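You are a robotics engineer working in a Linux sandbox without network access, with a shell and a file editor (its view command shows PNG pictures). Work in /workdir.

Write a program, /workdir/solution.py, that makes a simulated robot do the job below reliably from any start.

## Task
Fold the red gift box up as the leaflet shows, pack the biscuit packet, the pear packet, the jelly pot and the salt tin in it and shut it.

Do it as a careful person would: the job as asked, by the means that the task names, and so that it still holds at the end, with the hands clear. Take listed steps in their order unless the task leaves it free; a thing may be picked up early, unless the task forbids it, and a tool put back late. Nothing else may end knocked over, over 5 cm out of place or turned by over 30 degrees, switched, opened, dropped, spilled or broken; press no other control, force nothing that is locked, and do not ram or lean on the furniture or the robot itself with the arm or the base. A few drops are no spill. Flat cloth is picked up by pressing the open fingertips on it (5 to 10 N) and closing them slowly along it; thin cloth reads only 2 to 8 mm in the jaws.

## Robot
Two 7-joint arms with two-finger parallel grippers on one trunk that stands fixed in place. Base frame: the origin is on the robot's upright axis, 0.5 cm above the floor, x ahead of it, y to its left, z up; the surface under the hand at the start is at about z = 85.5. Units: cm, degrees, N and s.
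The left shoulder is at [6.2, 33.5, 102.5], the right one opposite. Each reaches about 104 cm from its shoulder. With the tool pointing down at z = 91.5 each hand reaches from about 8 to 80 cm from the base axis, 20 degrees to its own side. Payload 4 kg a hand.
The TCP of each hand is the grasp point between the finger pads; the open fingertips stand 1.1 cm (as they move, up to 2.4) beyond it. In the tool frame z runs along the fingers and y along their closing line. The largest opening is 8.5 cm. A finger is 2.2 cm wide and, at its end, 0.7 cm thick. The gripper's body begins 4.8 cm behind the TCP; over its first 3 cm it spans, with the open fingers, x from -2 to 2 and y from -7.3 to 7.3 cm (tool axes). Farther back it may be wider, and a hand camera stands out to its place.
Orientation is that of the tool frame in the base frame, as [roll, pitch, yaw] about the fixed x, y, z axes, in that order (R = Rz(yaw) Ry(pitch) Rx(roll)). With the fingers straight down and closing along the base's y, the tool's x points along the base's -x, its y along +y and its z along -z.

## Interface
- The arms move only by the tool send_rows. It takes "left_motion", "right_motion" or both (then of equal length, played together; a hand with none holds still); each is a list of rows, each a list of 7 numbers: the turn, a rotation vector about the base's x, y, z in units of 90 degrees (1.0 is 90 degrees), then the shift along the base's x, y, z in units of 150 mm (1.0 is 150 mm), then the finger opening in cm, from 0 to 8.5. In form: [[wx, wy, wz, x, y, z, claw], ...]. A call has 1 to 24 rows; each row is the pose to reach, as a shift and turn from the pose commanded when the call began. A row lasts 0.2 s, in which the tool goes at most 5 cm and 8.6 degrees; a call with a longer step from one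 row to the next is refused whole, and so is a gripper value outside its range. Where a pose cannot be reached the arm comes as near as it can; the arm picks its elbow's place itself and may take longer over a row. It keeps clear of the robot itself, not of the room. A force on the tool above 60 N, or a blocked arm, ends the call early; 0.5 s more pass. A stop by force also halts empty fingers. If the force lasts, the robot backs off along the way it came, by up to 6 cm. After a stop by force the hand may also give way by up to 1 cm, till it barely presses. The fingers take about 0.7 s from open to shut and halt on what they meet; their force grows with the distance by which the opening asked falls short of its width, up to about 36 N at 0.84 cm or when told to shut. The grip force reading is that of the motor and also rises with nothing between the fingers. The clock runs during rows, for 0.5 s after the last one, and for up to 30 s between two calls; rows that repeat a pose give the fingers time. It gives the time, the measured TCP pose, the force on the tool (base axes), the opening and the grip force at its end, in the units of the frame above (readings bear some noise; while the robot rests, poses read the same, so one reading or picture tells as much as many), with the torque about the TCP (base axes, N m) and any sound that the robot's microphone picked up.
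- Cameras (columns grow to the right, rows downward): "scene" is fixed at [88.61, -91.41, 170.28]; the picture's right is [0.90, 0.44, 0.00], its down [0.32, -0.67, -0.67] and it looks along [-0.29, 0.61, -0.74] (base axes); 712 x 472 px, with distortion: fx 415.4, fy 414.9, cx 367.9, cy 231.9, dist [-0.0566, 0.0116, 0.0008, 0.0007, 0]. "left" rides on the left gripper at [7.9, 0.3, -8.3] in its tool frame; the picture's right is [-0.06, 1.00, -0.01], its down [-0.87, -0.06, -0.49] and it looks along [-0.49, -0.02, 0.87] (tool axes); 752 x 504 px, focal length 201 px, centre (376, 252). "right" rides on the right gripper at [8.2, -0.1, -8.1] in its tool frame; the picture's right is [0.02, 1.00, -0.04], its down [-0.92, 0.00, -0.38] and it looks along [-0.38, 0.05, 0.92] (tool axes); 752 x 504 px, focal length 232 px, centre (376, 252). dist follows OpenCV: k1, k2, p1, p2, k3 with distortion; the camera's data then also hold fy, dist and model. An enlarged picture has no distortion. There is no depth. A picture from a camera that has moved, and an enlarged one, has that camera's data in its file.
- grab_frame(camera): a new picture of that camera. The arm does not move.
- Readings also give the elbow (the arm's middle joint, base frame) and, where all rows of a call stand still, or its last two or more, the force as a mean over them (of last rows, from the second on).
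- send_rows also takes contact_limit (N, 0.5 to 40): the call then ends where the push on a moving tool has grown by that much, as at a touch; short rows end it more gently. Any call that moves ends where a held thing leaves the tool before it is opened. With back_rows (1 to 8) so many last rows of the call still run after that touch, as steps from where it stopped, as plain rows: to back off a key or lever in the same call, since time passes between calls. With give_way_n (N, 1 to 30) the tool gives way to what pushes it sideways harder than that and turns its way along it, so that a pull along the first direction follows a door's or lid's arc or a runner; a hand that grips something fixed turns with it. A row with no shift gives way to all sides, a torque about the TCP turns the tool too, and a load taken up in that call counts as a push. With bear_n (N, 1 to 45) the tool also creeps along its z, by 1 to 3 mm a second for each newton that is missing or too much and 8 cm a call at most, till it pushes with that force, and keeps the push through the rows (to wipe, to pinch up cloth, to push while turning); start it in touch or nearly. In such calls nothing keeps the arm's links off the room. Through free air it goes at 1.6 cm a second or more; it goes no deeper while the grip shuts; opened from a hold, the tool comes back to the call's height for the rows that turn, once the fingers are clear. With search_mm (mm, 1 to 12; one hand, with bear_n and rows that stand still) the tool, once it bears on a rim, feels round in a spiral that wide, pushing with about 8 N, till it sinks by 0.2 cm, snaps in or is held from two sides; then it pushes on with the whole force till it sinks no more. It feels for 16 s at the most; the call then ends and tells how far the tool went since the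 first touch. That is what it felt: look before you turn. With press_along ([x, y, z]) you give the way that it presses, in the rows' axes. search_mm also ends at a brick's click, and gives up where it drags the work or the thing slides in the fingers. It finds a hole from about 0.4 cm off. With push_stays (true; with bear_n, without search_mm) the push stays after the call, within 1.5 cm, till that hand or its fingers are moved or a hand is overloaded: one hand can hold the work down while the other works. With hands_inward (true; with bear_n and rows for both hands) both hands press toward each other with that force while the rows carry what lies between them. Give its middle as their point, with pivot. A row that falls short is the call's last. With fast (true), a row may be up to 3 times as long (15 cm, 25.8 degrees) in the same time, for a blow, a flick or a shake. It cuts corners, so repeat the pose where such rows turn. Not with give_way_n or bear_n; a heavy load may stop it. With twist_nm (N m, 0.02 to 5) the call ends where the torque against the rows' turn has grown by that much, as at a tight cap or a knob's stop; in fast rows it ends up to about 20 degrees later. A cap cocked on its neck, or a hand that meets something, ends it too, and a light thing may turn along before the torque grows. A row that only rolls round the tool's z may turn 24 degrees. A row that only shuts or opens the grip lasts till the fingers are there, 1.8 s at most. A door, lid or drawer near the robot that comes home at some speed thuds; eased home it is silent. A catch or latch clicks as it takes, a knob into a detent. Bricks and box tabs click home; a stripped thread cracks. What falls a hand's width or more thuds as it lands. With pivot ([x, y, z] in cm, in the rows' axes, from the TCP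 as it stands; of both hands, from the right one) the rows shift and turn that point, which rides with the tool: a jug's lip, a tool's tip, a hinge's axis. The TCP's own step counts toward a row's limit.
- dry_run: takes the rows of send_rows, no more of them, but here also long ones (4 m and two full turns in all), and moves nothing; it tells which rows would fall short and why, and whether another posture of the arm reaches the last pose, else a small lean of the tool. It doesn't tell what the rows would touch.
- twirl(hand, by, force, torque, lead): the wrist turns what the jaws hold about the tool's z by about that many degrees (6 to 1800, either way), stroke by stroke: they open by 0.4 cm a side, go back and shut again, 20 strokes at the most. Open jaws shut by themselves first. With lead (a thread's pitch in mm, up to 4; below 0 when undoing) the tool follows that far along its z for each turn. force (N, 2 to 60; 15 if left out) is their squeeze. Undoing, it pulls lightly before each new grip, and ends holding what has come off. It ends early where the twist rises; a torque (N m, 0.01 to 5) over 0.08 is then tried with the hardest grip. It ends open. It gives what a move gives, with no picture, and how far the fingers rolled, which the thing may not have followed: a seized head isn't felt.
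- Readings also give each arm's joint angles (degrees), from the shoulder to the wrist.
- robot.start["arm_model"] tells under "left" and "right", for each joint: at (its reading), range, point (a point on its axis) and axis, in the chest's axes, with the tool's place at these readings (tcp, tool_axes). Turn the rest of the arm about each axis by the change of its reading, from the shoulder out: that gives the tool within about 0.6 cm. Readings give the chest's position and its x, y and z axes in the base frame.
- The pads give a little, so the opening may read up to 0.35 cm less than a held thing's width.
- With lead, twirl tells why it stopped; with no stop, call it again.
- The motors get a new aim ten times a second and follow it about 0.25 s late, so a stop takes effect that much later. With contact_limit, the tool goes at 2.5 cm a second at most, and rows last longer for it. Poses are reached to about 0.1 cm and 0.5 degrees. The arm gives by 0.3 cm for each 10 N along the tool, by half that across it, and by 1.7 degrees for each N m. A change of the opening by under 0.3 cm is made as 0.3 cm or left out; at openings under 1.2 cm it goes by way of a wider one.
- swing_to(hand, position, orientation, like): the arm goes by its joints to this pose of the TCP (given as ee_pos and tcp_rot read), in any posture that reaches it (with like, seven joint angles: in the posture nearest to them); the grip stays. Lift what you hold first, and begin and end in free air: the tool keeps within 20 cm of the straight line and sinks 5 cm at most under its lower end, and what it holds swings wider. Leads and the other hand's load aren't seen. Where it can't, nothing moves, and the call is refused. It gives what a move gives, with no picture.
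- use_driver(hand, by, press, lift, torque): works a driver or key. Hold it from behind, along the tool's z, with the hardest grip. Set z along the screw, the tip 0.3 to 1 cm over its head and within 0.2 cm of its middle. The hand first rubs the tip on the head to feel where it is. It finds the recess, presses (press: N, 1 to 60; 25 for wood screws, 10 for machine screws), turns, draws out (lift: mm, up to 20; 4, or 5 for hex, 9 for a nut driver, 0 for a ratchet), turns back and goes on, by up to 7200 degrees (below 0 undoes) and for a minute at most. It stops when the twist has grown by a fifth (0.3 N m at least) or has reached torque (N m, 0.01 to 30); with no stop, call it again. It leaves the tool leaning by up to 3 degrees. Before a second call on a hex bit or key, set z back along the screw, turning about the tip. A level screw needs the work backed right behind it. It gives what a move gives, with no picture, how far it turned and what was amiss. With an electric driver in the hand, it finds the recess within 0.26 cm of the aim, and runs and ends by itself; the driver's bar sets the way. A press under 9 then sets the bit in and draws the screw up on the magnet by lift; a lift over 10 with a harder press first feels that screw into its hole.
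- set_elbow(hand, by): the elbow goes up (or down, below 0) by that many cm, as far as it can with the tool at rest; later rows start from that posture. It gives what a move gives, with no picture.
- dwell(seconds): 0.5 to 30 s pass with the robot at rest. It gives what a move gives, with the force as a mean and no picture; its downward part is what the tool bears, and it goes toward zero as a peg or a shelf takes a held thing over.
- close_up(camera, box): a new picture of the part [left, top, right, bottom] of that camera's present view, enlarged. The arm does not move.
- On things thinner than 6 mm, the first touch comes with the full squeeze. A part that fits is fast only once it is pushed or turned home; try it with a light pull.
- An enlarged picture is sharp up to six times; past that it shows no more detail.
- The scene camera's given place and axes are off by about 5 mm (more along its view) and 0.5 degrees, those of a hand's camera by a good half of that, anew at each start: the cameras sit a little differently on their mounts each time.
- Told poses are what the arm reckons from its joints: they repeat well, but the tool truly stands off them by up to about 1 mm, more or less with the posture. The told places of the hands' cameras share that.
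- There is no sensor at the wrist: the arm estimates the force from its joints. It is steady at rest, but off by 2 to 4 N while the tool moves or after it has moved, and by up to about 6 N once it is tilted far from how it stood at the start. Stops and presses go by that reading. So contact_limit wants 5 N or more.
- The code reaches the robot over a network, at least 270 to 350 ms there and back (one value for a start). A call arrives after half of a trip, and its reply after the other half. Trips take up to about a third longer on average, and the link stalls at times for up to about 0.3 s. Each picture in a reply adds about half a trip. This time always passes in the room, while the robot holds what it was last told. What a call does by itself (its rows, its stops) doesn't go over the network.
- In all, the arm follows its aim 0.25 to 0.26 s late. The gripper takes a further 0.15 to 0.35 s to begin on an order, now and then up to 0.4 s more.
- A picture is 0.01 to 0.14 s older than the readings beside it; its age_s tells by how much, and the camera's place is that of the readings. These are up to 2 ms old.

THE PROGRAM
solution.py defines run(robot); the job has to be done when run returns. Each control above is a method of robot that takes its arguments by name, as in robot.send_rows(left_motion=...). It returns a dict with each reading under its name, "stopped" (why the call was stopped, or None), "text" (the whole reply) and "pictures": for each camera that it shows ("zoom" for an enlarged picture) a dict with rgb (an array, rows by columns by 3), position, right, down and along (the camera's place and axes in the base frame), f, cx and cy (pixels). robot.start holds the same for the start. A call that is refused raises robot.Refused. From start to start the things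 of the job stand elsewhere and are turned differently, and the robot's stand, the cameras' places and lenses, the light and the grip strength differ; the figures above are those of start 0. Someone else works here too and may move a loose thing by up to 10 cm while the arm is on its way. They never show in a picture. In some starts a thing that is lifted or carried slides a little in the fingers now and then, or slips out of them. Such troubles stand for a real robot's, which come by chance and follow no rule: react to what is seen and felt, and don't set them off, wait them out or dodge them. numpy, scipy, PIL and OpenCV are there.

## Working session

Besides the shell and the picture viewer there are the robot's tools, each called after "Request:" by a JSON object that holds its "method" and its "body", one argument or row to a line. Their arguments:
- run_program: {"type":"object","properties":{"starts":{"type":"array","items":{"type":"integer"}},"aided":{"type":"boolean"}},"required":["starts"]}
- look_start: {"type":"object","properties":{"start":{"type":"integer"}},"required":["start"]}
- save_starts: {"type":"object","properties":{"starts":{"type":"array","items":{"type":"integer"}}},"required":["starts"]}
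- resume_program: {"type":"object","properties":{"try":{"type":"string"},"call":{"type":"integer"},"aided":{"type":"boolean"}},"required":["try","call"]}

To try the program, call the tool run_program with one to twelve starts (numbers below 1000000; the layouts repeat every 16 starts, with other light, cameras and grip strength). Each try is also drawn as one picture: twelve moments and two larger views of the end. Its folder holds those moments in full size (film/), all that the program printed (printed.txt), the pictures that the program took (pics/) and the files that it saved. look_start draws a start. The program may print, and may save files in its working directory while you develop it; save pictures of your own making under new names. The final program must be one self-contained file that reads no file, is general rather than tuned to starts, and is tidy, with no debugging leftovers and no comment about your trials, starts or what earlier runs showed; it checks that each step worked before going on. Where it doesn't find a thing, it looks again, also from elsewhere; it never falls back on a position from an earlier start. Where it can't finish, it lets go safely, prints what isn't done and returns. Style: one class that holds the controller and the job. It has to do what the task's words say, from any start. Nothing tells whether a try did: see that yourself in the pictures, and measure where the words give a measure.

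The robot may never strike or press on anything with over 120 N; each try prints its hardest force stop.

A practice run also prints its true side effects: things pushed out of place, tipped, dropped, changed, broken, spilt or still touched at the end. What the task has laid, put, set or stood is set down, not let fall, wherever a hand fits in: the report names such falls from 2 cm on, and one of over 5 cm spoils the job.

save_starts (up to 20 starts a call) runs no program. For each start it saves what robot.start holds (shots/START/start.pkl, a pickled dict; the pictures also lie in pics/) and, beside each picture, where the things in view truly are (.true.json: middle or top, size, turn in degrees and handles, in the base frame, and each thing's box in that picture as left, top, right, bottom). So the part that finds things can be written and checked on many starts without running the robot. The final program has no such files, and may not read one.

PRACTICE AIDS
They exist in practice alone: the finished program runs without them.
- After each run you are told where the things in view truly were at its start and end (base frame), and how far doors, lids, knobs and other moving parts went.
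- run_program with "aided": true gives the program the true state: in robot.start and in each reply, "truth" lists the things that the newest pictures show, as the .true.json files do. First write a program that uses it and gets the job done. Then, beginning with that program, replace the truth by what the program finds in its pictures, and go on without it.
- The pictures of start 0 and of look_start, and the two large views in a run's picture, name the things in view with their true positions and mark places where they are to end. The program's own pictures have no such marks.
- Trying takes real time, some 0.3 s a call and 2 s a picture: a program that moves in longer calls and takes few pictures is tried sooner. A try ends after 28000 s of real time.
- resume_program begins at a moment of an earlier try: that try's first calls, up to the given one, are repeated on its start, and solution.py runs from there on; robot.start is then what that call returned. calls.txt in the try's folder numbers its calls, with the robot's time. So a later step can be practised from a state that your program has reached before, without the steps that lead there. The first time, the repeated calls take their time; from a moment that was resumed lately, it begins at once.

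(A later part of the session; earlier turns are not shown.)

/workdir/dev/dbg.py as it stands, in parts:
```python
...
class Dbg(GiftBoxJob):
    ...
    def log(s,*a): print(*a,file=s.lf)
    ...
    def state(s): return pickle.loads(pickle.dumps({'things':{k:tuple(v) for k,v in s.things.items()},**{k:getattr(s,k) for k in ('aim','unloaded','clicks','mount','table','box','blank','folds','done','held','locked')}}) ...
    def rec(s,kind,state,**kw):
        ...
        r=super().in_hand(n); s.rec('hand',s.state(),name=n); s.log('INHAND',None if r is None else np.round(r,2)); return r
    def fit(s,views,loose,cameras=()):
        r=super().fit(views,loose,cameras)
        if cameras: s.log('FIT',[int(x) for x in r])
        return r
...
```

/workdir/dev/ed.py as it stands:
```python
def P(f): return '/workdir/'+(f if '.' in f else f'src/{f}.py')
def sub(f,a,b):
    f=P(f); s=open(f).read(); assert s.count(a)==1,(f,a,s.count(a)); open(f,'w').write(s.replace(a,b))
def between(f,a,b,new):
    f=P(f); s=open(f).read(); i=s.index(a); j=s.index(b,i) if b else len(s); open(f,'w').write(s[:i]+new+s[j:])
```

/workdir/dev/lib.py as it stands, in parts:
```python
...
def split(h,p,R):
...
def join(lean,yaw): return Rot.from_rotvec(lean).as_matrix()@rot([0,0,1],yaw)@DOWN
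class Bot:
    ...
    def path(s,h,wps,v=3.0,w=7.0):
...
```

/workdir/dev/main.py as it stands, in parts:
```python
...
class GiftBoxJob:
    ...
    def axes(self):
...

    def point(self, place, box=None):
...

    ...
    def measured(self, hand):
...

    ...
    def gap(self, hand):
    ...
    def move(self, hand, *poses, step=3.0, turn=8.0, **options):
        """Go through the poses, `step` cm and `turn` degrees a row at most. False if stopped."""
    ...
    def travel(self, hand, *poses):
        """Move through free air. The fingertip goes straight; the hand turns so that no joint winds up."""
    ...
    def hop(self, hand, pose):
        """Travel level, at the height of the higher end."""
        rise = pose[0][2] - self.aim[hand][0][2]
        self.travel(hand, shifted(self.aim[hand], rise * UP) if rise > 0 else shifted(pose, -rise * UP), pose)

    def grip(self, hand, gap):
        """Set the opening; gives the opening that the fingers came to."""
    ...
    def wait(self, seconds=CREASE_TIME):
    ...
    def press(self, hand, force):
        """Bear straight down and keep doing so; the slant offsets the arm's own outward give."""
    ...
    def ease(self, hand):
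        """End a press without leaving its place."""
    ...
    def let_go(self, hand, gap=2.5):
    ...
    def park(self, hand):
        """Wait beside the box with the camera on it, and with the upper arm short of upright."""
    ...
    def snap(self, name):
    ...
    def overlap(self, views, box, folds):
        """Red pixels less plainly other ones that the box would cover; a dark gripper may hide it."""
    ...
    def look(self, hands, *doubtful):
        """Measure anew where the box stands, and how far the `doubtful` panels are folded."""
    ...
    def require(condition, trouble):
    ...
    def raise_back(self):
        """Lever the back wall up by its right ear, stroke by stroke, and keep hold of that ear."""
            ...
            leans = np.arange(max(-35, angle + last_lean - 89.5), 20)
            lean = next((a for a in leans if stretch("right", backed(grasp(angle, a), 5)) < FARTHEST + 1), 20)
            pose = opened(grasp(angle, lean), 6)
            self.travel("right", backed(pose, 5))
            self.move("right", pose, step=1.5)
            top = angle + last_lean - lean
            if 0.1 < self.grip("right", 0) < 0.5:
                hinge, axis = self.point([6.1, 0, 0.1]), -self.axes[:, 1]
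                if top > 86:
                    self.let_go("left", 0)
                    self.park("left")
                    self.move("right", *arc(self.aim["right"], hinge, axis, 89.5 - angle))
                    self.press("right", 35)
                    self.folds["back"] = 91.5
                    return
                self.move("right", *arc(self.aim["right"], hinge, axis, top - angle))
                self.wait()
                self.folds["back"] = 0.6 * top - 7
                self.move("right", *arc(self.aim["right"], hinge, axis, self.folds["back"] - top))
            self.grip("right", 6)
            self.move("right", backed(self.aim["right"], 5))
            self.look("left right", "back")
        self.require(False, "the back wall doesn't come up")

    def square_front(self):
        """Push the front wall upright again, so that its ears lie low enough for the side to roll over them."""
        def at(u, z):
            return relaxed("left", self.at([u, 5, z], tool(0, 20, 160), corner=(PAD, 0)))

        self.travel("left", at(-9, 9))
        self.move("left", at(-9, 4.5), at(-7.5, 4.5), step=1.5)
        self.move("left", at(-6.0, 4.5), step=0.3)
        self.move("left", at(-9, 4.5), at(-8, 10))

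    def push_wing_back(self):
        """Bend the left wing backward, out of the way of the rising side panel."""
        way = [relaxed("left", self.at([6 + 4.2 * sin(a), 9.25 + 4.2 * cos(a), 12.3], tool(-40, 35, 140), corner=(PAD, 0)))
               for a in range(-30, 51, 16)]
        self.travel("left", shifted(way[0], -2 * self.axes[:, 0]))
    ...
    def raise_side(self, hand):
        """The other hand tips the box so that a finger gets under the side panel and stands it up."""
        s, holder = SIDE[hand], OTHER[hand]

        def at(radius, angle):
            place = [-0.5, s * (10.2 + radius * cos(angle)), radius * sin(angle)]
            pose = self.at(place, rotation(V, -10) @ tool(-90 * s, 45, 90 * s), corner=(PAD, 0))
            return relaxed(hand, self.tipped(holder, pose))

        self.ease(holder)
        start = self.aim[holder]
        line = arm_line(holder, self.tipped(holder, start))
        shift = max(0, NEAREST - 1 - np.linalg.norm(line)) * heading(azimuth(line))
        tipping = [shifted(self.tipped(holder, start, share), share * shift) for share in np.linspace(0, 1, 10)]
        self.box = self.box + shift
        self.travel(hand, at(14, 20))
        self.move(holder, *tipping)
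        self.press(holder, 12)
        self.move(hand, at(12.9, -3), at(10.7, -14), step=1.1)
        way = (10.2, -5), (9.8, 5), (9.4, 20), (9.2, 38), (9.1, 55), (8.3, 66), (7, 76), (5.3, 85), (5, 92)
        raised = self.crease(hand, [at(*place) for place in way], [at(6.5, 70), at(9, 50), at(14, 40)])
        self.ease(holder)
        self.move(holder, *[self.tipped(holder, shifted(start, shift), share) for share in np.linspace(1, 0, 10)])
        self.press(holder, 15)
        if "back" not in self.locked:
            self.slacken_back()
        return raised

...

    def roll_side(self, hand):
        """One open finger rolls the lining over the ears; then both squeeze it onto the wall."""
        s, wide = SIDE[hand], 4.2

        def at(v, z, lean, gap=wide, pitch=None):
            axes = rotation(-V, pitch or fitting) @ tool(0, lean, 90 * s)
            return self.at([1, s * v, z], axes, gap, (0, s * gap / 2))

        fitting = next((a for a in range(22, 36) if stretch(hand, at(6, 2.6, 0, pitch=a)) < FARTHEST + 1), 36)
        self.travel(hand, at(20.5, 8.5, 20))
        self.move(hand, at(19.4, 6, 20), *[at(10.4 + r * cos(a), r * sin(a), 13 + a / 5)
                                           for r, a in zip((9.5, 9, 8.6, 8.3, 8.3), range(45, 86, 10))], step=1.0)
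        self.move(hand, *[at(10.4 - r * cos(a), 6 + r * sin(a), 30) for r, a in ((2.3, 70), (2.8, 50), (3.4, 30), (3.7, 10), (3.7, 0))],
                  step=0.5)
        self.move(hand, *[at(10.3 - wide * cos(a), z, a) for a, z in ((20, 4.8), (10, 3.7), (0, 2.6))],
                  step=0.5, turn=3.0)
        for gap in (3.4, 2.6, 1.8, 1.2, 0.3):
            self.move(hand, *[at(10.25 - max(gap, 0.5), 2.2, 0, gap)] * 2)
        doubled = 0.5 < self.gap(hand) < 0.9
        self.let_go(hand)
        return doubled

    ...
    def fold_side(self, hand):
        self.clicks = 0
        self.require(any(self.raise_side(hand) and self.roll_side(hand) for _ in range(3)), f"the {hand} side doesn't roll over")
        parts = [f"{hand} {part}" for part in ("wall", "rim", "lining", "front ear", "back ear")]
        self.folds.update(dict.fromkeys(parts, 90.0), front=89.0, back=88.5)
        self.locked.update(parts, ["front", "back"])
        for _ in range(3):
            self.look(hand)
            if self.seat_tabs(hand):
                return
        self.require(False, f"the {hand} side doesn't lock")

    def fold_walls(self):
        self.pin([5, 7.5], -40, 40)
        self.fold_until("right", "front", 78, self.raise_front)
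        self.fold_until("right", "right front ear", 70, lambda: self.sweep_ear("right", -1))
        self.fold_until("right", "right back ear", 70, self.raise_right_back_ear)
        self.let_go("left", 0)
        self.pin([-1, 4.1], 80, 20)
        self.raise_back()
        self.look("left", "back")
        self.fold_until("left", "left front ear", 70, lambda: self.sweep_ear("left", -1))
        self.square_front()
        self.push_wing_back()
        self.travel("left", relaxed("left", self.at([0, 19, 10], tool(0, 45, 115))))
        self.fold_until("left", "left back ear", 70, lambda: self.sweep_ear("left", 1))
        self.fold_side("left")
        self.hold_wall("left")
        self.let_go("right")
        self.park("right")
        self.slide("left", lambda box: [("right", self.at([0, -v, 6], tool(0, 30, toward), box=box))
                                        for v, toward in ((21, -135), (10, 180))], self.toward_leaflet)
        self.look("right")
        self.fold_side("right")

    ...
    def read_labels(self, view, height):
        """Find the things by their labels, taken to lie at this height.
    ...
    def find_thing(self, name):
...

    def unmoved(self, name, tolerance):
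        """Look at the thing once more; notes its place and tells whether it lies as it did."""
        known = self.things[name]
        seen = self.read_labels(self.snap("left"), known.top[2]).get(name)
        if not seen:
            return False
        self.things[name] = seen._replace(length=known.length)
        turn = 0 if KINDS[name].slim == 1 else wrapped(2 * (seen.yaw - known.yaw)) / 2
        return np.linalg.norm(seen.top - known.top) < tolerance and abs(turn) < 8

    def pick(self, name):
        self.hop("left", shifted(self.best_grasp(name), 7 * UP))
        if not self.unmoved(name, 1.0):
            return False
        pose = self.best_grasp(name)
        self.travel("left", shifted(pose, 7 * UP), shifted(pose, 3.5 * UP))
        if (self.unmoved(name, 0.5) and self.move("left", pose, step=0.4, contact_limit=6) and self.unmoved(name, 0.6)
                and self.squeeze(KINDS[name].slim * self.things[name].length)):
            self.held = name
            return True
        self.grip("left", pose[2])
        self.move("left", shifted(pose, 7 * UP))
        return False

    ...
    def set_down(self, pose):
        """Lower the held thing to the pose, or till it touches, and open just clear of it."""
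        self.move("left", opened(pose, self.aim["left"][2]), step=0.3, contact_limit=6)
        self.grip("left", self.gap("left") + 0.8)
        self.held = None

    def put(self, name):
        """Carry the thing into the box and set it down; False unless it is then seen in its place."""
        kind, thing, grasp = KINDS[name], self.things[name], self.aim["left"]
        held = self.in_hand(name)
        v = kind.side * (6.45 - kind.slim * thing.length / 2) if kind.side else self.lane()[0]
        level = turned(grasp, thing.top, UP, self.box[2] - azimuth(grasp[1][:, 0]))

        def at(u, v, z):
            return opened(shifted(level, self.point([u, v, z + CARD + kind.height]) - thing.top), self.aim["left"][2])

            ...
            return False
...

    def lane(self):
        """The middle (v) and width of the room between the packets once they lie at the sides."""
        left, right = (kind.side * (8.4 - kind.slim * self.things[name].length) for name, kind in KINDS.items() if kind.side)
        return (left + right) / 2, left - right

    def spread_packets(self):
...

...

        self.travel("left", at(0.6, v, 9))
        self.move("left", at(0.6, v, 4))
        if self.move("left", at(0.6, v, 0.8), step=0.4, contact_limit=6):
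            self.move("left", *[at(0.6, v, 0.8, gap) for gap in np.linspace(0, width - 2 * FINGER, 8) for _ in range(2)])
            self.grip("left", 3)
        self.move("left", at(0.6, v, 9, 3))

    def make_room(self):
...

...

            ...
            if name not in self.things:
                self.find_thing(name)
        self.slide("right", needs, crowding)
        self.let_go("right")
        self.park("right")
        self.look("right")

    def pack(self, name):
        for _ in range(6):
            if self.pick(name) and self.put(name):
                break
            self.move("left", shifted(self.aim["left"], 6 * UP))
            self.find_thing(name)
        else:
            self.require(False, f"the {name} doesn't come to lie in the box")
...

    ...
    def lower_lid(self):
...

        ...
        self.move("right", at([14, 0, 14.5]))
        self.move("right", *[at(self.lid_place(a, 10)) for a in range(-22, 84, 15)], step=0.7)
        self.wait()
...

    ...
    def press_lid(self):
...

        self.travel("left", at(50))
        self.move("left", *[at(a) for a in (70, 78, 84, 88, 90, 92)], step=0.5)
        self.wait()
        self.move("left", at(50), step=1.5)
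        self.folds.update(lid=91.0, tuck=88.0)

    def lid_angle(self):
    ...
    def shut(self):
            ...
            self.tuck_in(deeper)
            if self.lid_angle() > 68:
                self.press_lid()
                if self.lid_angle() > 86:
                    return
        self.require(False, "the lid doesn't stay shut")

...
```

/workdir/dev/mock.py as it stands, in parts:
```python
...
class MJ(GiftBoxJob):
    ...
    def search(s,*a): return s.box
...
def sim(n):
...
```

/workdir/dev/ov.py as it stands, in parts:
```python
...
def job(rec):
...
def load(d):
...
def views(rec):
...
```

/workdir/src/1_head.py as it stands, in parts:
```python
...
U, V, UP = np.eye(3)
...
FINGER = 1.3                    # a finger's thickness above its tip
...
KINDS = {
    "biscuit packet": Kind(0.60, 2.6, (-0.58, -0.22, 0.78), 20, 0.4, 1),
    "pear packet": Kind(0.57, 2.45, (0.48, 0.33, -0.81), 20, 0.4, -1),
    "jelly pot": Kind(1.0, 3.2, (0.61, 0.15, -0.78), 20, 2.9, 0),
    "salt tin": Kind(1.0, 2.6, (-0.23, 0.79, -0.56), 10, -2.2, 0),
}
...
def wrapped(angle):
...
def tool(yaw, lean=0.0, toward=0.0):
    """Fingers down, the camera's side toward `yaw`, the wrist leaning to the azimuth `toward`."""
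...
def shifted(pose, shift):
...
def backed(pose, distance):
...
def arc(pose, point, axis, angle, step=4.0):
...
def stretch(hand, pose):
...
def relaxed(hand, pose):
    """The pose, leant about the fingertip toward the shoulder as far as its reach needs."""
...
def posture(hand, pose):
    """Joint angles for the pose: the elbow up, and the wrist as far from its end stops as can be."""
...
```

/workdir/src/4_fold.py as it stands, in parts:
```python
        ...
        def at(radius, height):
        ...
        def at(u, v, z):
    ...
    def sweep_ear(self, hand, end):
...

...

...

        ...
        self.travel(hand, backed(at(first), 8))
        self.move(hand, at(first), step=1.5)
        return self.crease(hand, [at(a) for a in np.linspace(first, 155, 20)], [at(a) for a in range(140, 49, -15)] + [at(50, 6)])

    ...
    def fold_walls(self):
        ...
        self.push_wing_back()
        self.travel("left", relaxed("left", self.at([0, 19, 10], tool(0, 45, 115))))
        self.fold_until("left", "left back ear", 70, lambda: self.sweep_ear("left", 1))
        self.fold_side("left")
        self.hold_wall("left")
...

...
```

```bash
cd /workdir; python3 - <<'E'
import sys; sys.path.insert(0,'dev')
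from ed import *
between('5_pack','    def unmoved','    def pick','''    def unmoved(self, name, tolerance):
        """Look at the thing once more and note its place; False if it is seen to lie otherwise than it did."""
        known = self.things[name]
        seen = self.read_labels(self.snap("left"), known.top[2]).get(name)
        if not seen or np.linalg.norm(seen.top - known.top) > 15 or abs(seen.length / known.length - 1) > 0.12:
            return True
        self.things[name] = seen._replace(length=known.length)
        turn = 0 if KINDS[name].slim == 1 else wrapped(2 * (seen.yaw - known.yaw)) / 2
        return np.linalg.norm(seen.top - known.top) < tolerance and abs(turn) < 8

''')
sub('5_pack','self.gap("left") + 0.8)','self.gap("left") + 0.6)')
sub('5_pack','False unless it is then seen in its place."""','False if it slips out or is then seen elsewhere."""')
sub('5_pack','(8.4 - kind.slim','(8.2 - kind.slim')
sub('5_pack','''        self.travel("left", at(0.6, v, 9))
''','''        self.travel("left", at(0.6, v, 9))
        self.look("right")
''')
sub('5_pack','''        if self.move("left", at(0.6, v, 0.8), step=0.4, contact_limit=6):
            self.move("left", *[at(0.6, v, 0.8, gap) for gap in np.linspace(0, width - 2 * FINGER, 8) for _ in range(2)])
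            self.grip("left", 3)
''','''        if self.move("left", at(0.6, v, 1.1), step=0.4, contact_limit=6):
            self.move("left", *[at(0.6, v, 1.1, gap) for gap in np.linspace(0, width - 2 * FINGER, 8) for _ in range(2)])
            self.grip("left", 3)
''')
sub('5_pack','''            if self.pick(name) and self.put(name):
                break
            self.move("left", shifted(self.aim["left"], 6 * UP))
            self.find_thing(name)
''','''            self.find_thing(name)
            if self.pick(name) and self.put(name):
                break
            self.move("left", shifted(self.aim["left"], 6 * UP))
''')
sub('6_shut','''        self.move("left", *[at(a) for a in (70, 78, 84, 88, 90, 92)], step=0.5)
        self.wait()
        self.move("left", at(50), step=1.5)
        self.folds.update(lid=91.0, tuck=88.0)
''','''        self.move("left", *[at(a) for a in (70, 78, 84, 88, 90, 92)], step=0.5, contact_limit=14)
        home = self.measured("left")[0][2] < at(88)[0][2]
        self.wait()
        self.move("left", at(50), step=1.5)
        if home:
            self.folds.update(lid=92.0, tuck=88.0)
        return home
''')
sub('6_shut','''            if self.lid_angle() > 68:
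                self.press_lid()
                if self.lid_angle() > 86:
                    return
''','''            if self.lid_angle() > 64 and self.press_lid() and self.lid_angle() > 84:
                return
''')
sub('6_shut','for a in range(-22, 84, 15)], step=0.7)','for a in range(-22, 84, 15)], step=0.5, contact_limit=10)')
sub('4_fold','''        self.move(hand, at(first), step=1.5)
        return self.crease''','''        if not self.move(hand, at(first), step=1.0, contact_limit=7):
            self.move(hand, backed(at(first), 8), step=1.5)
            return False
        return self.crease''')
sub('4_fold','''tool(0, 45, 115))))
''','''tool(0, 45, 115))))
        self.look("left")
''')
E
sed -n '/def raise_right_back_ear/,/def sweep_ear/p' src/4_fold.py; python3 - <<'E'
import sys; sys.path.insert(0,'/workdir/dev')
import ov, numpy as np, glob, os
for d in sorted(glob.glob('/workdir/runs/04[3-9]*')+glob.glob('/workdir/runs/05*')):
    if not os.path.exists(d+'/recs.pkl'): continue
    for r in ov.load(d):
        if r['kind']=='locate' and (('back' in r['doubtful']) or (30<r['tf'].get('left wall',0)<80)):
            j=ov.job(r); v=[v for v in ov.views(r) if v['name']=='left']
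            sc=[j.overlap(v,j.box,{**j.folds,'back':a}) for a in (30,45,60,75,90)]
            print(d[14:],r['n'],'BW',r['tf']['back'],'LO',r['tf']['left wall'],np.round(np.array(sc)/100).astype(int))
E
```

```text
    def raise_right_back_ear(self):
        def at(v, z):
            return self.at([8.2, -v, z], tool(90), corner=(PAD, 0))

        self.pry([8.2, -9.85], -90, 5.72, 12)
        return self.crease("right", [at(9, 3.4), at(6.8, 3.3), at(5.9, 2.3)], [at(8, 4.3), at(12, 4.3), at(14, 9)])

    def sweep_ear(self, hand, end):
044_start16 64 BW 25.7 LO 0.0 [2517 2473 2471 2461 2451]
044_start16 73 BW 91.8 LO 0.1 [137 139 154 237 441]
044_start19 63 BW 31.2 LO 0.0 [2561 2477 2465 2457 2434]
044_start19 73 BW 91.8 LO 0.0 [364 369 376 386 397]
044_start20 86 BW 23.6 LO 0.0 [2658 2541 2570 2567 2616]
044_start20 96 BW 37.6 LO 0.0 [2769 2824 2850 2840 2831]
044_start20 105 BW 91.8 LO 0.0 [384 389 394 401 408]
044_start30 65 BW 22.1 LO 0.0 [2787 2650 2594 2605 2636]
044_start30 75 BW 38.7 LO 0.0 [2940 2988 2935 2923 2906]
044_start30 84 BW 91.8 LO 0.0 [404 412 420 430 452]
044_start30 147 BW 91.7 LO 47.6 [532 567 617 692 865]
045_start32 73 BW 25.0 LO 0.4 [2732 2615 2576 2574 2579]
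045_start32 83 BW 39.6 LO 0.4 [2764 2795 2755 2753 2753]
045_start32 92 BW 91.8 LO 0.4 [337 348 366 399 516]
045_start32 168 BW 69.4 LO 72.1 [426 436 399 258  43]
045_start34 79 BW 0.0 LO 0.5 [1964 1886 1884 1891 1925]
045_start34 87 BW 0.0 LO 0.5 [1958 1883 1880 1887 1917]
045_start34 94 BW 0.0 LO 0.5 [1958 1882 1880 1887 1917]
045_start34 101 BW -0.0 LO 0.5 [1968 1894 1892 1900 1930]
045_start34 109 BW -0.0 LO 0.5 [1967 1894 1891 1901 1931]
045_start34 116 BW -0.0 LO 0.5 [1961 1885 1882 1889 1920]
045_start34 124 BW -0.0 LO 0.5 [1973 1902 1901 1908 1942]
045_start35 63 BW 31.2 LO 0.1 [2941 2844 2853 2867 2866]
045_start35 72 BW 91.8 LO 0.1 [382 389 397 408 429]
045_start35 98 BW 91.6 LO 48.9 [-18 -45 -27  74 270]
045_start35 123 BW 91.5 LO 52.6 [523 571 646 778 892]
045_start35 137 BW 91.4 LO 50.5 [531 576 649 768 922]
045_start36 64 BW 20.7 LO 0.4 [2588 2455 2385 2436 2482]
045_start36 74 BW 34.6 LO 0.4 [2745 2712 2648 2616 2616]
045_start36 83 BW 91.8 LO 0.4 [251 266 292 333 418]
045_start36 134 BW 91.6 LO 50.4 [-148 -192 -133   67  184]
045_start36 174 BW 91.7 LO 45.8 [178 138 116 165 623]
045_start39 65 BW 24.5 LO 0.5 [2569 2495 2524 2521 2546]
045_start39 75 BW 40.9 LO 0.4 [2634 2712 2738 2735 2756]
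045_start39 84 BW 91.8 LO 0.4 [149 161 182 245 415]
045_start39 137 BW 91.4 LO 49.2 [312 344 401 495 729]
045_start39 151 BW 91.5 LO 46.2 [312 335 379 467 703]
045_start42 63 BW 31.3 LO 0.2 [2567 2472 2439 2424 2405]
045_start42 72 BW 91.8 LO 0.2 [364 371 379 391 417]
045_start42 100 BW 91.8 LO 51.1 [ -91 -117  -96   16  273]
045_start42 125 BW 91.8 LO 51.6 [476 528 605 718 836]
045_start42 139 BW 91.8 LO 50.9 [425 468 536 645 810]
045_start43 63 BW 29.7 LO 0.5 [2759 2753 2715 2727 2747]
045_start43 72 BW 91.8 LO 0.4 [395 402 412 429 468]
045_start43 148 BW 83.0 LO 48.7 [409 471 511 334 116]
045_start46 64 BW 28.8 LO 0.4 [3040 2911 2811 2770 2774]
045_start46 73 BW 91.8 LO 0.3 [431 440 454 476 520]
045_start46 124 BW 91.8 LO 44.3 [378 434 490 569 764]
045_start46 138 BW 91.8 LO 35.0 [480 539 594 672 872]
047_start32 80 BW 26.9 LO 0.0 [2777 2662 2618 2617 2619]
047_start32 90 BW 91.8 LO 0.2 [281 292 314 358 491]
047_start42 69 BW 30.9 LO 0.0 [2569 2470 2435 2427 2410]
047_start42 79 BW 91.8 LO 0.0 [367 374 382 395 414]
047_start42 135 BW 91.6 LO 51.8 [634 679 716 794 904]
047_start42 150 BW 91.6 LO 50.7 [463 517 601 722 758]
047_start42 165 BW 91.6 LO 50.8 [483 537 618 732 835]
054_start32 69 BW 27.7 LO 0.0 [2797 2682 2641 2640 2645]
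054_start32 79 BW 91.8 LO 0.0 [298 309 330 373 495]
054_start35 69 BW 31.0 LO 0.0 [2968 2866 2865 2882 2881]
054_start35 79 BW 91.8 LO 0.0 [389 395 404 415 430]
054_start36 70 BW 21.9 LO 0.0 [2692 2554 2485 2514 2572]
054_start36 82 BW 36.8 LO 0.0 [2834 2855 2789 2775 2735]
054_start36 93 BW 91.8 LO 0.0 [247 263 289 332 412]
054_start46 80 BW 28.8 LO 0.0 [3065 2934 2833 2792 2798]
054_start46 91 BW 91.8 LO 0.0 [434 444 458 480 518]
```

```bash
cd /workdir; python3 - <<'E'
import sys; sys.path.insert(0,'dev')
from ed import *
between('4_fold','''                if top > 86:
''','    def square_front','''                if top > 86:
                    self.let_go("left", 0)
                    self.park("left")
                    self.move("right", *arc(self.aim["right"], hinge, axis, 89.5 - angle))
                    self.press("right", 35)
                    self.folds["back"] = 91.5
                    if self.back_stands():
                        return self.look("left")
                else:
                    self.move("right", *arc(self.aim["right"], hinge, axis, top - angle))
                    self.wait()
                    self.folds["back"] = 0.6 * top - 7
                    self.move("right", *arc(self.aim["right"], hinge, axis, self.folds["back"] - top))
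            self.release_ear()
        self.require(False, "the back wall doesn't come up")

    def back_stands(self):
        """False if the ear has slipped in the jaws, so that the back wall is seen to have sprung back."""
        views, sprung = [self.snap("left")], {**self.folds, "back": 46.0}
        if self.overlap(views, self.box, sprung) > self.overlap(views, self.box, self.folds):
            self.folds = sprung
        return self.folds["back"] > 80

    def release_ear(self, *doubtful):
        self.ease("right")
        self.grip("right", 6)
        self.move("right", backed(self.aim["right"], 5))
        self.look("left right", "back", *doubtful)

''')
between('4_fold','''        if "back" not in self.locked:
            self.slacken_back()''','    def roll_side','''        if "back" in self.locked:
            return raised
        if not self.back_stands():
            self.release_ear("left wall")
            self.raise_back()
            return False
        if self.folds["back"] > 90:
            self.slacken_back()
        return raised

    def slacken_back(self):
        """Let the back wall lean out a little, so that the side's rim passes inside its top corner."""
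        self.press("right", 7)
        self.ease("right")
        self.move("right", *arc(self.aim["right"], self.point([6.1, 0, 0]), self.axes[:, 1], 4, 1))
        self.press("right", 7)
        self.folds["back"] -= 4

''')
sub('4_fold','''        self.raise_back()
        self.look("left", "back")
''','''        self.raise_back()
''')
sub('4_fold','self.roll_side(hand) for _ in range(3))','self.roll_side(hand) for _ in range(4))')
E
./build; cat dev/chk.py; python3 dev/chk.py | grep -v "The box" | cut -c1-200 | head -30
```

```text
from mock import *
import os
KIN=os.environ.get('KIN','1')=='1'; SKIP=os.environ.get('SKIP','').split(','); Arm.W=np.array(eval(os.environ.get('W','[1]*7')),float)
def handpts(pose,wrist=None):
    h=pose[2]/2; P=[]
    for lo,hi in (([-1.1,h,0],[1.1,h+1.0,3.5]),([-2,h,3.5],[2,h+2.8,7]),([-2.5,0,7],[2.5,min(7.3,h+6),11]),([0,0,9],[9.5,2.5,14]),([-5.5,0,10.4],[4.5,4.5,14.4]),([-4,0,14],[4,4,38])):
        g=np.stack(np.meshgrid(*[np.linspace(a,b,max(2,int((b-a)/3)+1)) for a,b in zip(lo,hi)]),-1).reshape(-1,3); P+=[g,g*[1,-1,1]]
    return fingertip(pose)+(np.vstack(P)*[1,1,-1])@pose[1].T
def clearance(pose,points):
    h=pose[2]/2; S=(points-fingertip(pose))@pose[1]*[1,1,-1]; S[:,1]=abs(S[:,1])
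    d=np.arange(0,12,0.5); wy=np.interp(d+0.25,[0,3.2,5.1,8.8,10,12],[h+0.7,h+1.3,h+3.15,6.3+0.22*h,5.8+0.3*h,4]); wx=np.interp(d,[0,3.4,3.5,8,9,12],[1.1,1.1,2,2,2.5,2.5])
    lo=np.r_[np.c_[-wx,np.where(d<6,h,-9),d],[[2,-9,9],[-5.5,-9,10.4]]]; hi=np.r_[np.c_[wx,wy,d+0.5],[[9.5,2.5,14],[2,2.5,14.4]]]
    g=np.maximum(lo-S[:,None],S[:,None]-hi); box=np.linalg.norm(np.maximum(g,0),axis=2)+np.minimum(g.max(2),0)
    g=np.c_[np.hypot(S[:,0],S[:,1])-4.0,10.4-S[:,2],S[:,2]-38]; cyl=np.linalg.norm(np.maximum(g,0),axis=1)+np.minimum(g.max(1),0)
    return min(box.min(),cyl.min())
def check(n):
    j=sim(n); bad={}
    def note(k,v): bad[k]=max(bad.get(k,-1e9),v)
    ring=np.array([heading(a) for a in range(0,360,15)]); IP={}
    for k,(top,yaw,L) in j.tt.items():
        sl=KINDS[k].slim; sh=ring if sl==1 else ring/np.abs(ring).max(1,keepdims=True)*[1,sl,0]; IP[k]=top+L/2*sh@rotation(UP,yaw).T
    F=j.point([*[(-11,-30.7),(1,-33),(-8,-31),(3,-35),(-16,-22.5),(-17,-26),(-6,-31),(-10,-35),(-24,-21.5),(-5,-33),(7,-32),(-28,-20),(-10,-23.5),(-3,-33),(-2,-37),(-8,-34)][n],0],j.blank)
    ST=np.array([F+[15*a,-b,25.5*a] for a in np.linspace(0,1,15) for b in range(0,30,2)])
    G=[[(19,17.5),(24,31)],[(9,31)],[(16,26),(18,41)],[(-3,30)],[(16,35)],[(28,17),(32,32)],[(25,27)],[(15.5,18.5),(18.5,29)],[(22,28),(27,36)],[(26,23),(19,37)],[(5,30),(7,41)],[(23,20),(30,34)],[(20,25)],[(20,26),(22,38)],[(6,30),(1.5,42)],[(23,27),(23,39)]][n]
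    GL=np.array([j.point([*g,z],j.blank)+3.8*r for g in G for z in (8.7,7,5) for r in ring])
    for t in j.robot.tr:
        h,w,q=t['h'],t['w'],t['q']; k=f"{h[0]}:{w}"; pose=t['cmd'][h]
        if t['e']>0.3: note(k+' ERR',t['e'])
        for i,l in ((0,150),(2,120),(3,143),(4,170),(5,115),(6,170)):
            if abs(q[i])>l: note(k+f' j{i+1}',abs(q[i]))
        if t.get('swing'): note(k+' swing',1)
        hp=handpts(pose); c=clearance(t['cmd'][OTHER[h]],hp)
        if c<1: note(k+' hand',-c)
        if w not in('pick','put','squeeze','carry','set_down'):
            left=[IP[x] for x in IP if x not in t['packed']]
            if left and (c:=clearance(pose,np.vstack(left)))<1: note(k+' item',-c)
        if (c:=clearance(pose,GL))<1.5: note(k+' glass',-c)
        if (c:=clearance(pose,ST))<1.5: note(k+' leaf',-c)
    bs=[];[bs.append(x) for t in j.robot.tr if t['box'] is not None and (x:=np.r_[rotation(UP,-j.blank[2])[:2,:2]@(t['box']-j.blank)[:2],t['box'][2]-j.blank[2]].round().astype(int).tolist())!=(bs[-1] if bs else [0,0,0])]
    if KIN:
        g={}
        for k,v in bad.items():
            if k.split()[1] not in('hand','item','leaf','glass'): g.setdefault(k.split()[0],[]).append(k.split()[1]+(f'={v:.1f}' if 'ERR' in k else ''))
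        return f"{n} t{j.robot.t:.0f} "+' '.join(k+'('+','.join(v)+')' for k,v in list(g.items())[:6])
    bad={k:v for k,v in bad.items() if k.split()[1] in('hand','item','leaf','glass') and k not in SKIP}
    return f"{n} t{j.robot.t:.0f} {bs} "+'; '.join(f'{k} {v:.0f}' if abs(v)>9 else f'{k} {v:.1f}' for k,v in bad.items())
if __name__=='__main__':
    from multiprocessing import Pool
    for r in Pool(2).map(check,eval(sys.argv[1]) if len(sys.argv)>1 else range(16)): print(r.replace(', ',','))multiprocessing.pool.RemoteTraceback: 
"""
Traceback (most recent call last):
  File "/workdir/dev/chk.py", line 17, in check
    j=sim(n); bad={}
  File "/workdir/dev/mock.py", line 86, in sim
    j=MJ(n); j.run(); return j
             ~~~~~^^
  File "/workdir/dev/main.py", line 1339, in run
    step()
    ~~~~^^
  File "/workdir/dev/main.py", line 969, in fold_walls
    self.raise_back()
    ~~~~~~~~~~~~~~~^^
  File "/workdir/dev/main.py", line 783, in raise_back
    if self.back_stands():
       ~~~~~~~~~~~~~~~~^^
  File "/workdir/dev/main.py", line 796, in back_stands
    if self.overlap(views, self.box, sprung) > self.overlap(views, self.box, self.folds):
       ~~~~~~~~~~~~^^^^^^^^^^^^^^^^^^^^^^^^^
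  File "/workdir/dev/main.py", line 482, in overlap
    view["vote"] = np.where(view["red"] > 0.25, 1.0, -1.0 * (view["rgb"][..., 0] > 85))
                            ~~~~^^^^^^^
KeyError: 'red'
"""

The above exception was the direct cause of the following exception:

Traceback (most recent call last):
  File "/workdir/dev/chk.py", line 49, in <module>
    for r in Pool(2).map(check,eval(sys.argv[1]) if len(sys.argv)>1 else range(16)): print(r.replace(', ',','))
             ~~~~~~~~~~~^^^^^^^^^^^^^^^^^^^^^^^^^^^^^^^^^^^^^^^^^^^^^^^^^^^^^^^^^^^
KeyError: 'red'
```

```bash
cd /workdir; grep -n "def look\|def unmoved\|class MJ" dev/mock.py; python3 - <<'E'
import sys; sys.path.insert(0,'dev')
from ed import *
sub('dev/mock.py','    def unmoved','    def back_stands(s): return True\n    def unmoved')
sub('dev/dbg.py','    def fit(s,','''    def back_stands(s):
        st=s.state(); r=super().back_stands(); s.rec('back',st); s.log('STANDS',r,s.tf.get('back')); return r
    def fit(s,''')
E
cat > sm <<'E'
#!/usr/bin/env python3
# summary of anomalies: ./sm RUNPREFIX
import sys,glob,re,collections
for d in sorted(glob.glob(f'/workdir/runs/{sys.argv[1]}*')):
    L=open(d+'/log.txt').read().split('\n'); n=0; out=[]; cnt=collections.Counter()
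    for l in L:
        w=l.split(' ')
        if w[0].isdigit():
            n=int(w[0]); k=w[1] if len(w)>1 else ''
            cnt[k]+=1
            if '!STOP' in l and 'feel_table' not in k and 'set_down' not in k: out.append(f"{n}:{k}:STOP"+('(left)' if 'held thing' in l else ''))
            m=re.search(r'F\[(-?\d+),(-?\d+),(-?\d+)\]',l)
            if m and not re.search('press$|ease|pry|seat|feel',k) and (f:=sum(int(x)**2 for x in m.groups())**.5)>17: out.append(f'{n}:{k}:F{f:.0f}')
            if 'thud' in l or 'crack' in l: out.append(f'{n}:{k}:sound')
            if 'out of reach' in l: out.append(f'{n}:{k}:reach')
            if re.search(r' (bisc|pear|jell|salt)\[',l) and not re.search('put|set_down|spread|lid|tuck_in|squeeze',k) and not(out and out[-1].endswith('item')): out.append(f'{n}:{k}:item')
        elif w[0]=='LOOK':
            m=re.match(r'LOOK \[(.*?)\] moved \[(.*?)\] (.*)',l)
            if m:
                e=eval(m.group(1))
                if max(abs(e[0]),abs(e[1]),abs(e[2])/5)>0.35: out.append(f'{n}:lookerr{list(e)}')
                for a,b,c in eval(m.group(3)):
                    if c is not None and abs(b-c)>12: out.append(f'{n}:{a}{b}/{c:.0f}')
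        elif l.startswith(('UNMOVED False','STANDS False','RuntimeError')) or 'Error' in l[:20] or 'Refused' in l[:30]: out.append(f'{n}:{l[:70]}')
    rep={k:cnt[k] for k,e in (('raise_front',2),('raise_right_back_ear/crease',2),('raise_side/press',4),('tuck_in/travel',3),('press_lid/wait',1),('lower_lid/wait',1),('set_down/grip',4),('fold_wing/wait',2),('fold_tuck/wait',1),('hold_wall/grip',2),('seat_tabs/grip',2)) if cnt[k]>e}
    print(d[14:],f'L{int(d.split("start")[1])%16} n={n}',rep or '',' '.join(out[:22]).replace(', ',','))
E
chmod +x sm; ./build; ./sm 054; python3 dev/chk.py | grep -v "The box" | cut -c1-200 | head -30
```

```text
66:class MJ(GiftBoxJob):
80:    def unmoved(s,*a): s.snap(0); return True
054_start32 L0 n=316  105:lookerr[0.1,-0.15,1.93] 160:raise_side:item 271:UNMOVED False bisc[0.13,-0.28,0.09]L-0.07y1 312:RuntimeError: the biscuit packet isn't to be seen
054_start35 L3 n=375  
054_start36 L4 n=413 {'tuck_in/travel': 4, 'press_lid/wait': 2} 119:LBE89/101 364:lower_lid:F28 385:press_lid:F42
054_start46 L14 n=200 {'raise_right_back_ear/crease': 4, 'raise_side/press': 6} 48:raise_right_back_ear/crease:STOP 110:sweep_ear:F22 116:LBE90/44 195:RuntimeError: the left side doesn't roll over 197:give_up/let_go:reach
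0 t804 
1 t809 r:park(swing)
2 t814 r:let_go(j3)
3 t811 r:park(swing)
4 t829 
5 t810 r:let_go(j3) r:park(j3,swing)
6 t805 
7 t825 
8 t809 
9 t803 
10 t805 
11 t815 r:let_go(j3) r:park(j3,swing)
12 t806 r:raise_back(j6,ERR=0.4)
13 t814 r:let_go(j3) r:park(swing)
14 t814 l:sight_things(ERR=2.2,j3,j6)
15 t843 
```

```bash
cd /workdir/dev; python3 - <<'E' | grep -v "The box" | cut -c1-150
from mock import *
j=sim(14); tr=j.robot.tr
idx=[i for i,t in enumerate(tr) if t['w']=='sight_things' and t['e']>0.3]
i0=idx[0]
for t in tr[i0-75:idx[-1]+30:5]:
    p=t['cmd'][t['h']]; print(t['h'],t['w'],p[0].round(),np.round(t['q']).astype(int),round(t['e'],1),round(stretch(t['h'],p)),posture(t['h'],p).round().astype(int))
E
```

```text
left carry [ 60. -14.  98.] [40 45 -1 54 -1 61  4] 0.0 66 [41 46  0 53 -1 61  3]
left carry [ 54. -21.  98.] [49 46  1 53  1 61 -5] 0.0 66 [50 47  0 51  2 62 -6]
left carry [ 53. -25.  97.] [53 52  2 41  1 66 -8] 0.0 69 [52 53  0 40  3 67 -9]
left set_down [ 53. -25.  92.] [53 54  2 47  1 59 -8] 0.0 68 [ 52  54   0  46   3  60 -10]
left set_down [ 53. -25.  91.] [53 54  2 49  1 57 -8] 0.0 67 [ 52  55   0  48   3  58 -10]
left set_down [ 53. -25.  90.] [53 55  2 50  1 56 -8] 0.0 67 [ 52  55   0  49   3  57 -10]
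left put [ 53. -25.  97.] [53 52  2 42  1 66 -8] 0.0 69 [52 53  0 40  3 67 -9]
left spread_packets [ 56. -22.  93.] [48 58  1 36  0 71 -4] 0.0 70 [49 58  0 34  1 72 -5]
left spread_packets [ 56. -22.  91.] [48 58  1 39  0 68 -4] 0.0 70 [49 59  0 37  1 69 -5]
left spread_packets [ 56. -22.  90.] [48 58  1 40  0 67 -4] 0.0 69 [49 59  0 38  1 68 -5]
left spread_packets [ 56. -22.  90.] [48 58  1 40  0 67 -4] 0.0 69 [49 59  0 38  1 68 -5]
left spread_packets [ 56. -22.  90.] [48 58  1 40  0 67 -4] 0.0 69 [49 59  0 38  1 67 -5]
left spread_packets [ 56. -22.  90.] [48 59  1 40  0 66 -4] 0.0 69 [49 59  0 38  1 67 -5]
left  [ 54. -20.  99.] [49 49  1 43  0 73 -4] 0.0 69 [49 50  0 41  1 74 -5]
left  [65. -8. 99.] [34 51 -1 39 -2 75 10] 0.0 69 [34 52  0 38 -3 76 10]
left sight_things [ 67.  -6. 109.] [ 31  60  11   2 -14 103  12] 0.5 74 [ 32  61   0   0  -3 104  11]
left sight_things [ 60.  -4. 114.] [ 47  57 110  24 -99 116  20] 0.0 72 [ 34  46   0  20  -2 101   7]
left sight_things [ 49.  -1. 114.] [ 70  54 111  58 -72 117  36] 0.0 65 [39 27  0 55  0 89 -2]
left sight_things [ 50.   8. 114.] [ 48  22  33  65 -14  88  17] 0.0 63 [29 21  0 64 -1 87  6]
left pick [ 52.   2. 113.] [ 49  23  29  67 -18  77  25] 0.0 62 [32 22  0 65 -5 76 15]
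left pick [53.  0. 98.] [ 48  27  25  90 -24  49  35] 0.0 53 [32 26  0 89 -8 46 21]
left pick [53.  0. 94.] [ 47  30  23  94 -27  43  38] 0.0 51 [32 29  0 93 -9 39 22]
```

```bash
cd /workdir; python3 - <<'E'
import sys; sys.path.insert(0,'dev')
from ed import *
sub('2_motion','''        self.travel(hand, shifted(self.aim[hand], rise * UP) if rise > 0 else shifted(pose, -rise * UP), pose)''',
'''        self.travel(hand, relaxed(hand, shifted(self.aim[hand] if rise > 0 else pose, abs(rise) * UP)), pose)''')
E
./build; python3 dev/chk.py | grep -v "The box" | cut -c1-200 | head -30
```

```text
0 t804 
1 t809 r:park(swing)
2 t814 r:let_go(j3)
3 t811 r:park(swing)
4 t829 
5 t810 r:let_go(j3) r:park(j3,swing)
6 t805 
7 t825 
8 t809 
9 t803 
10 t805 
11 t815 r:let_go(j3) r:park(j3,swing)
12 t806 r:raise_back(j6,ERR=0.4)
13 t814 r:let_go(j3) r:park(swing)
14 t808 
15 t843 
```

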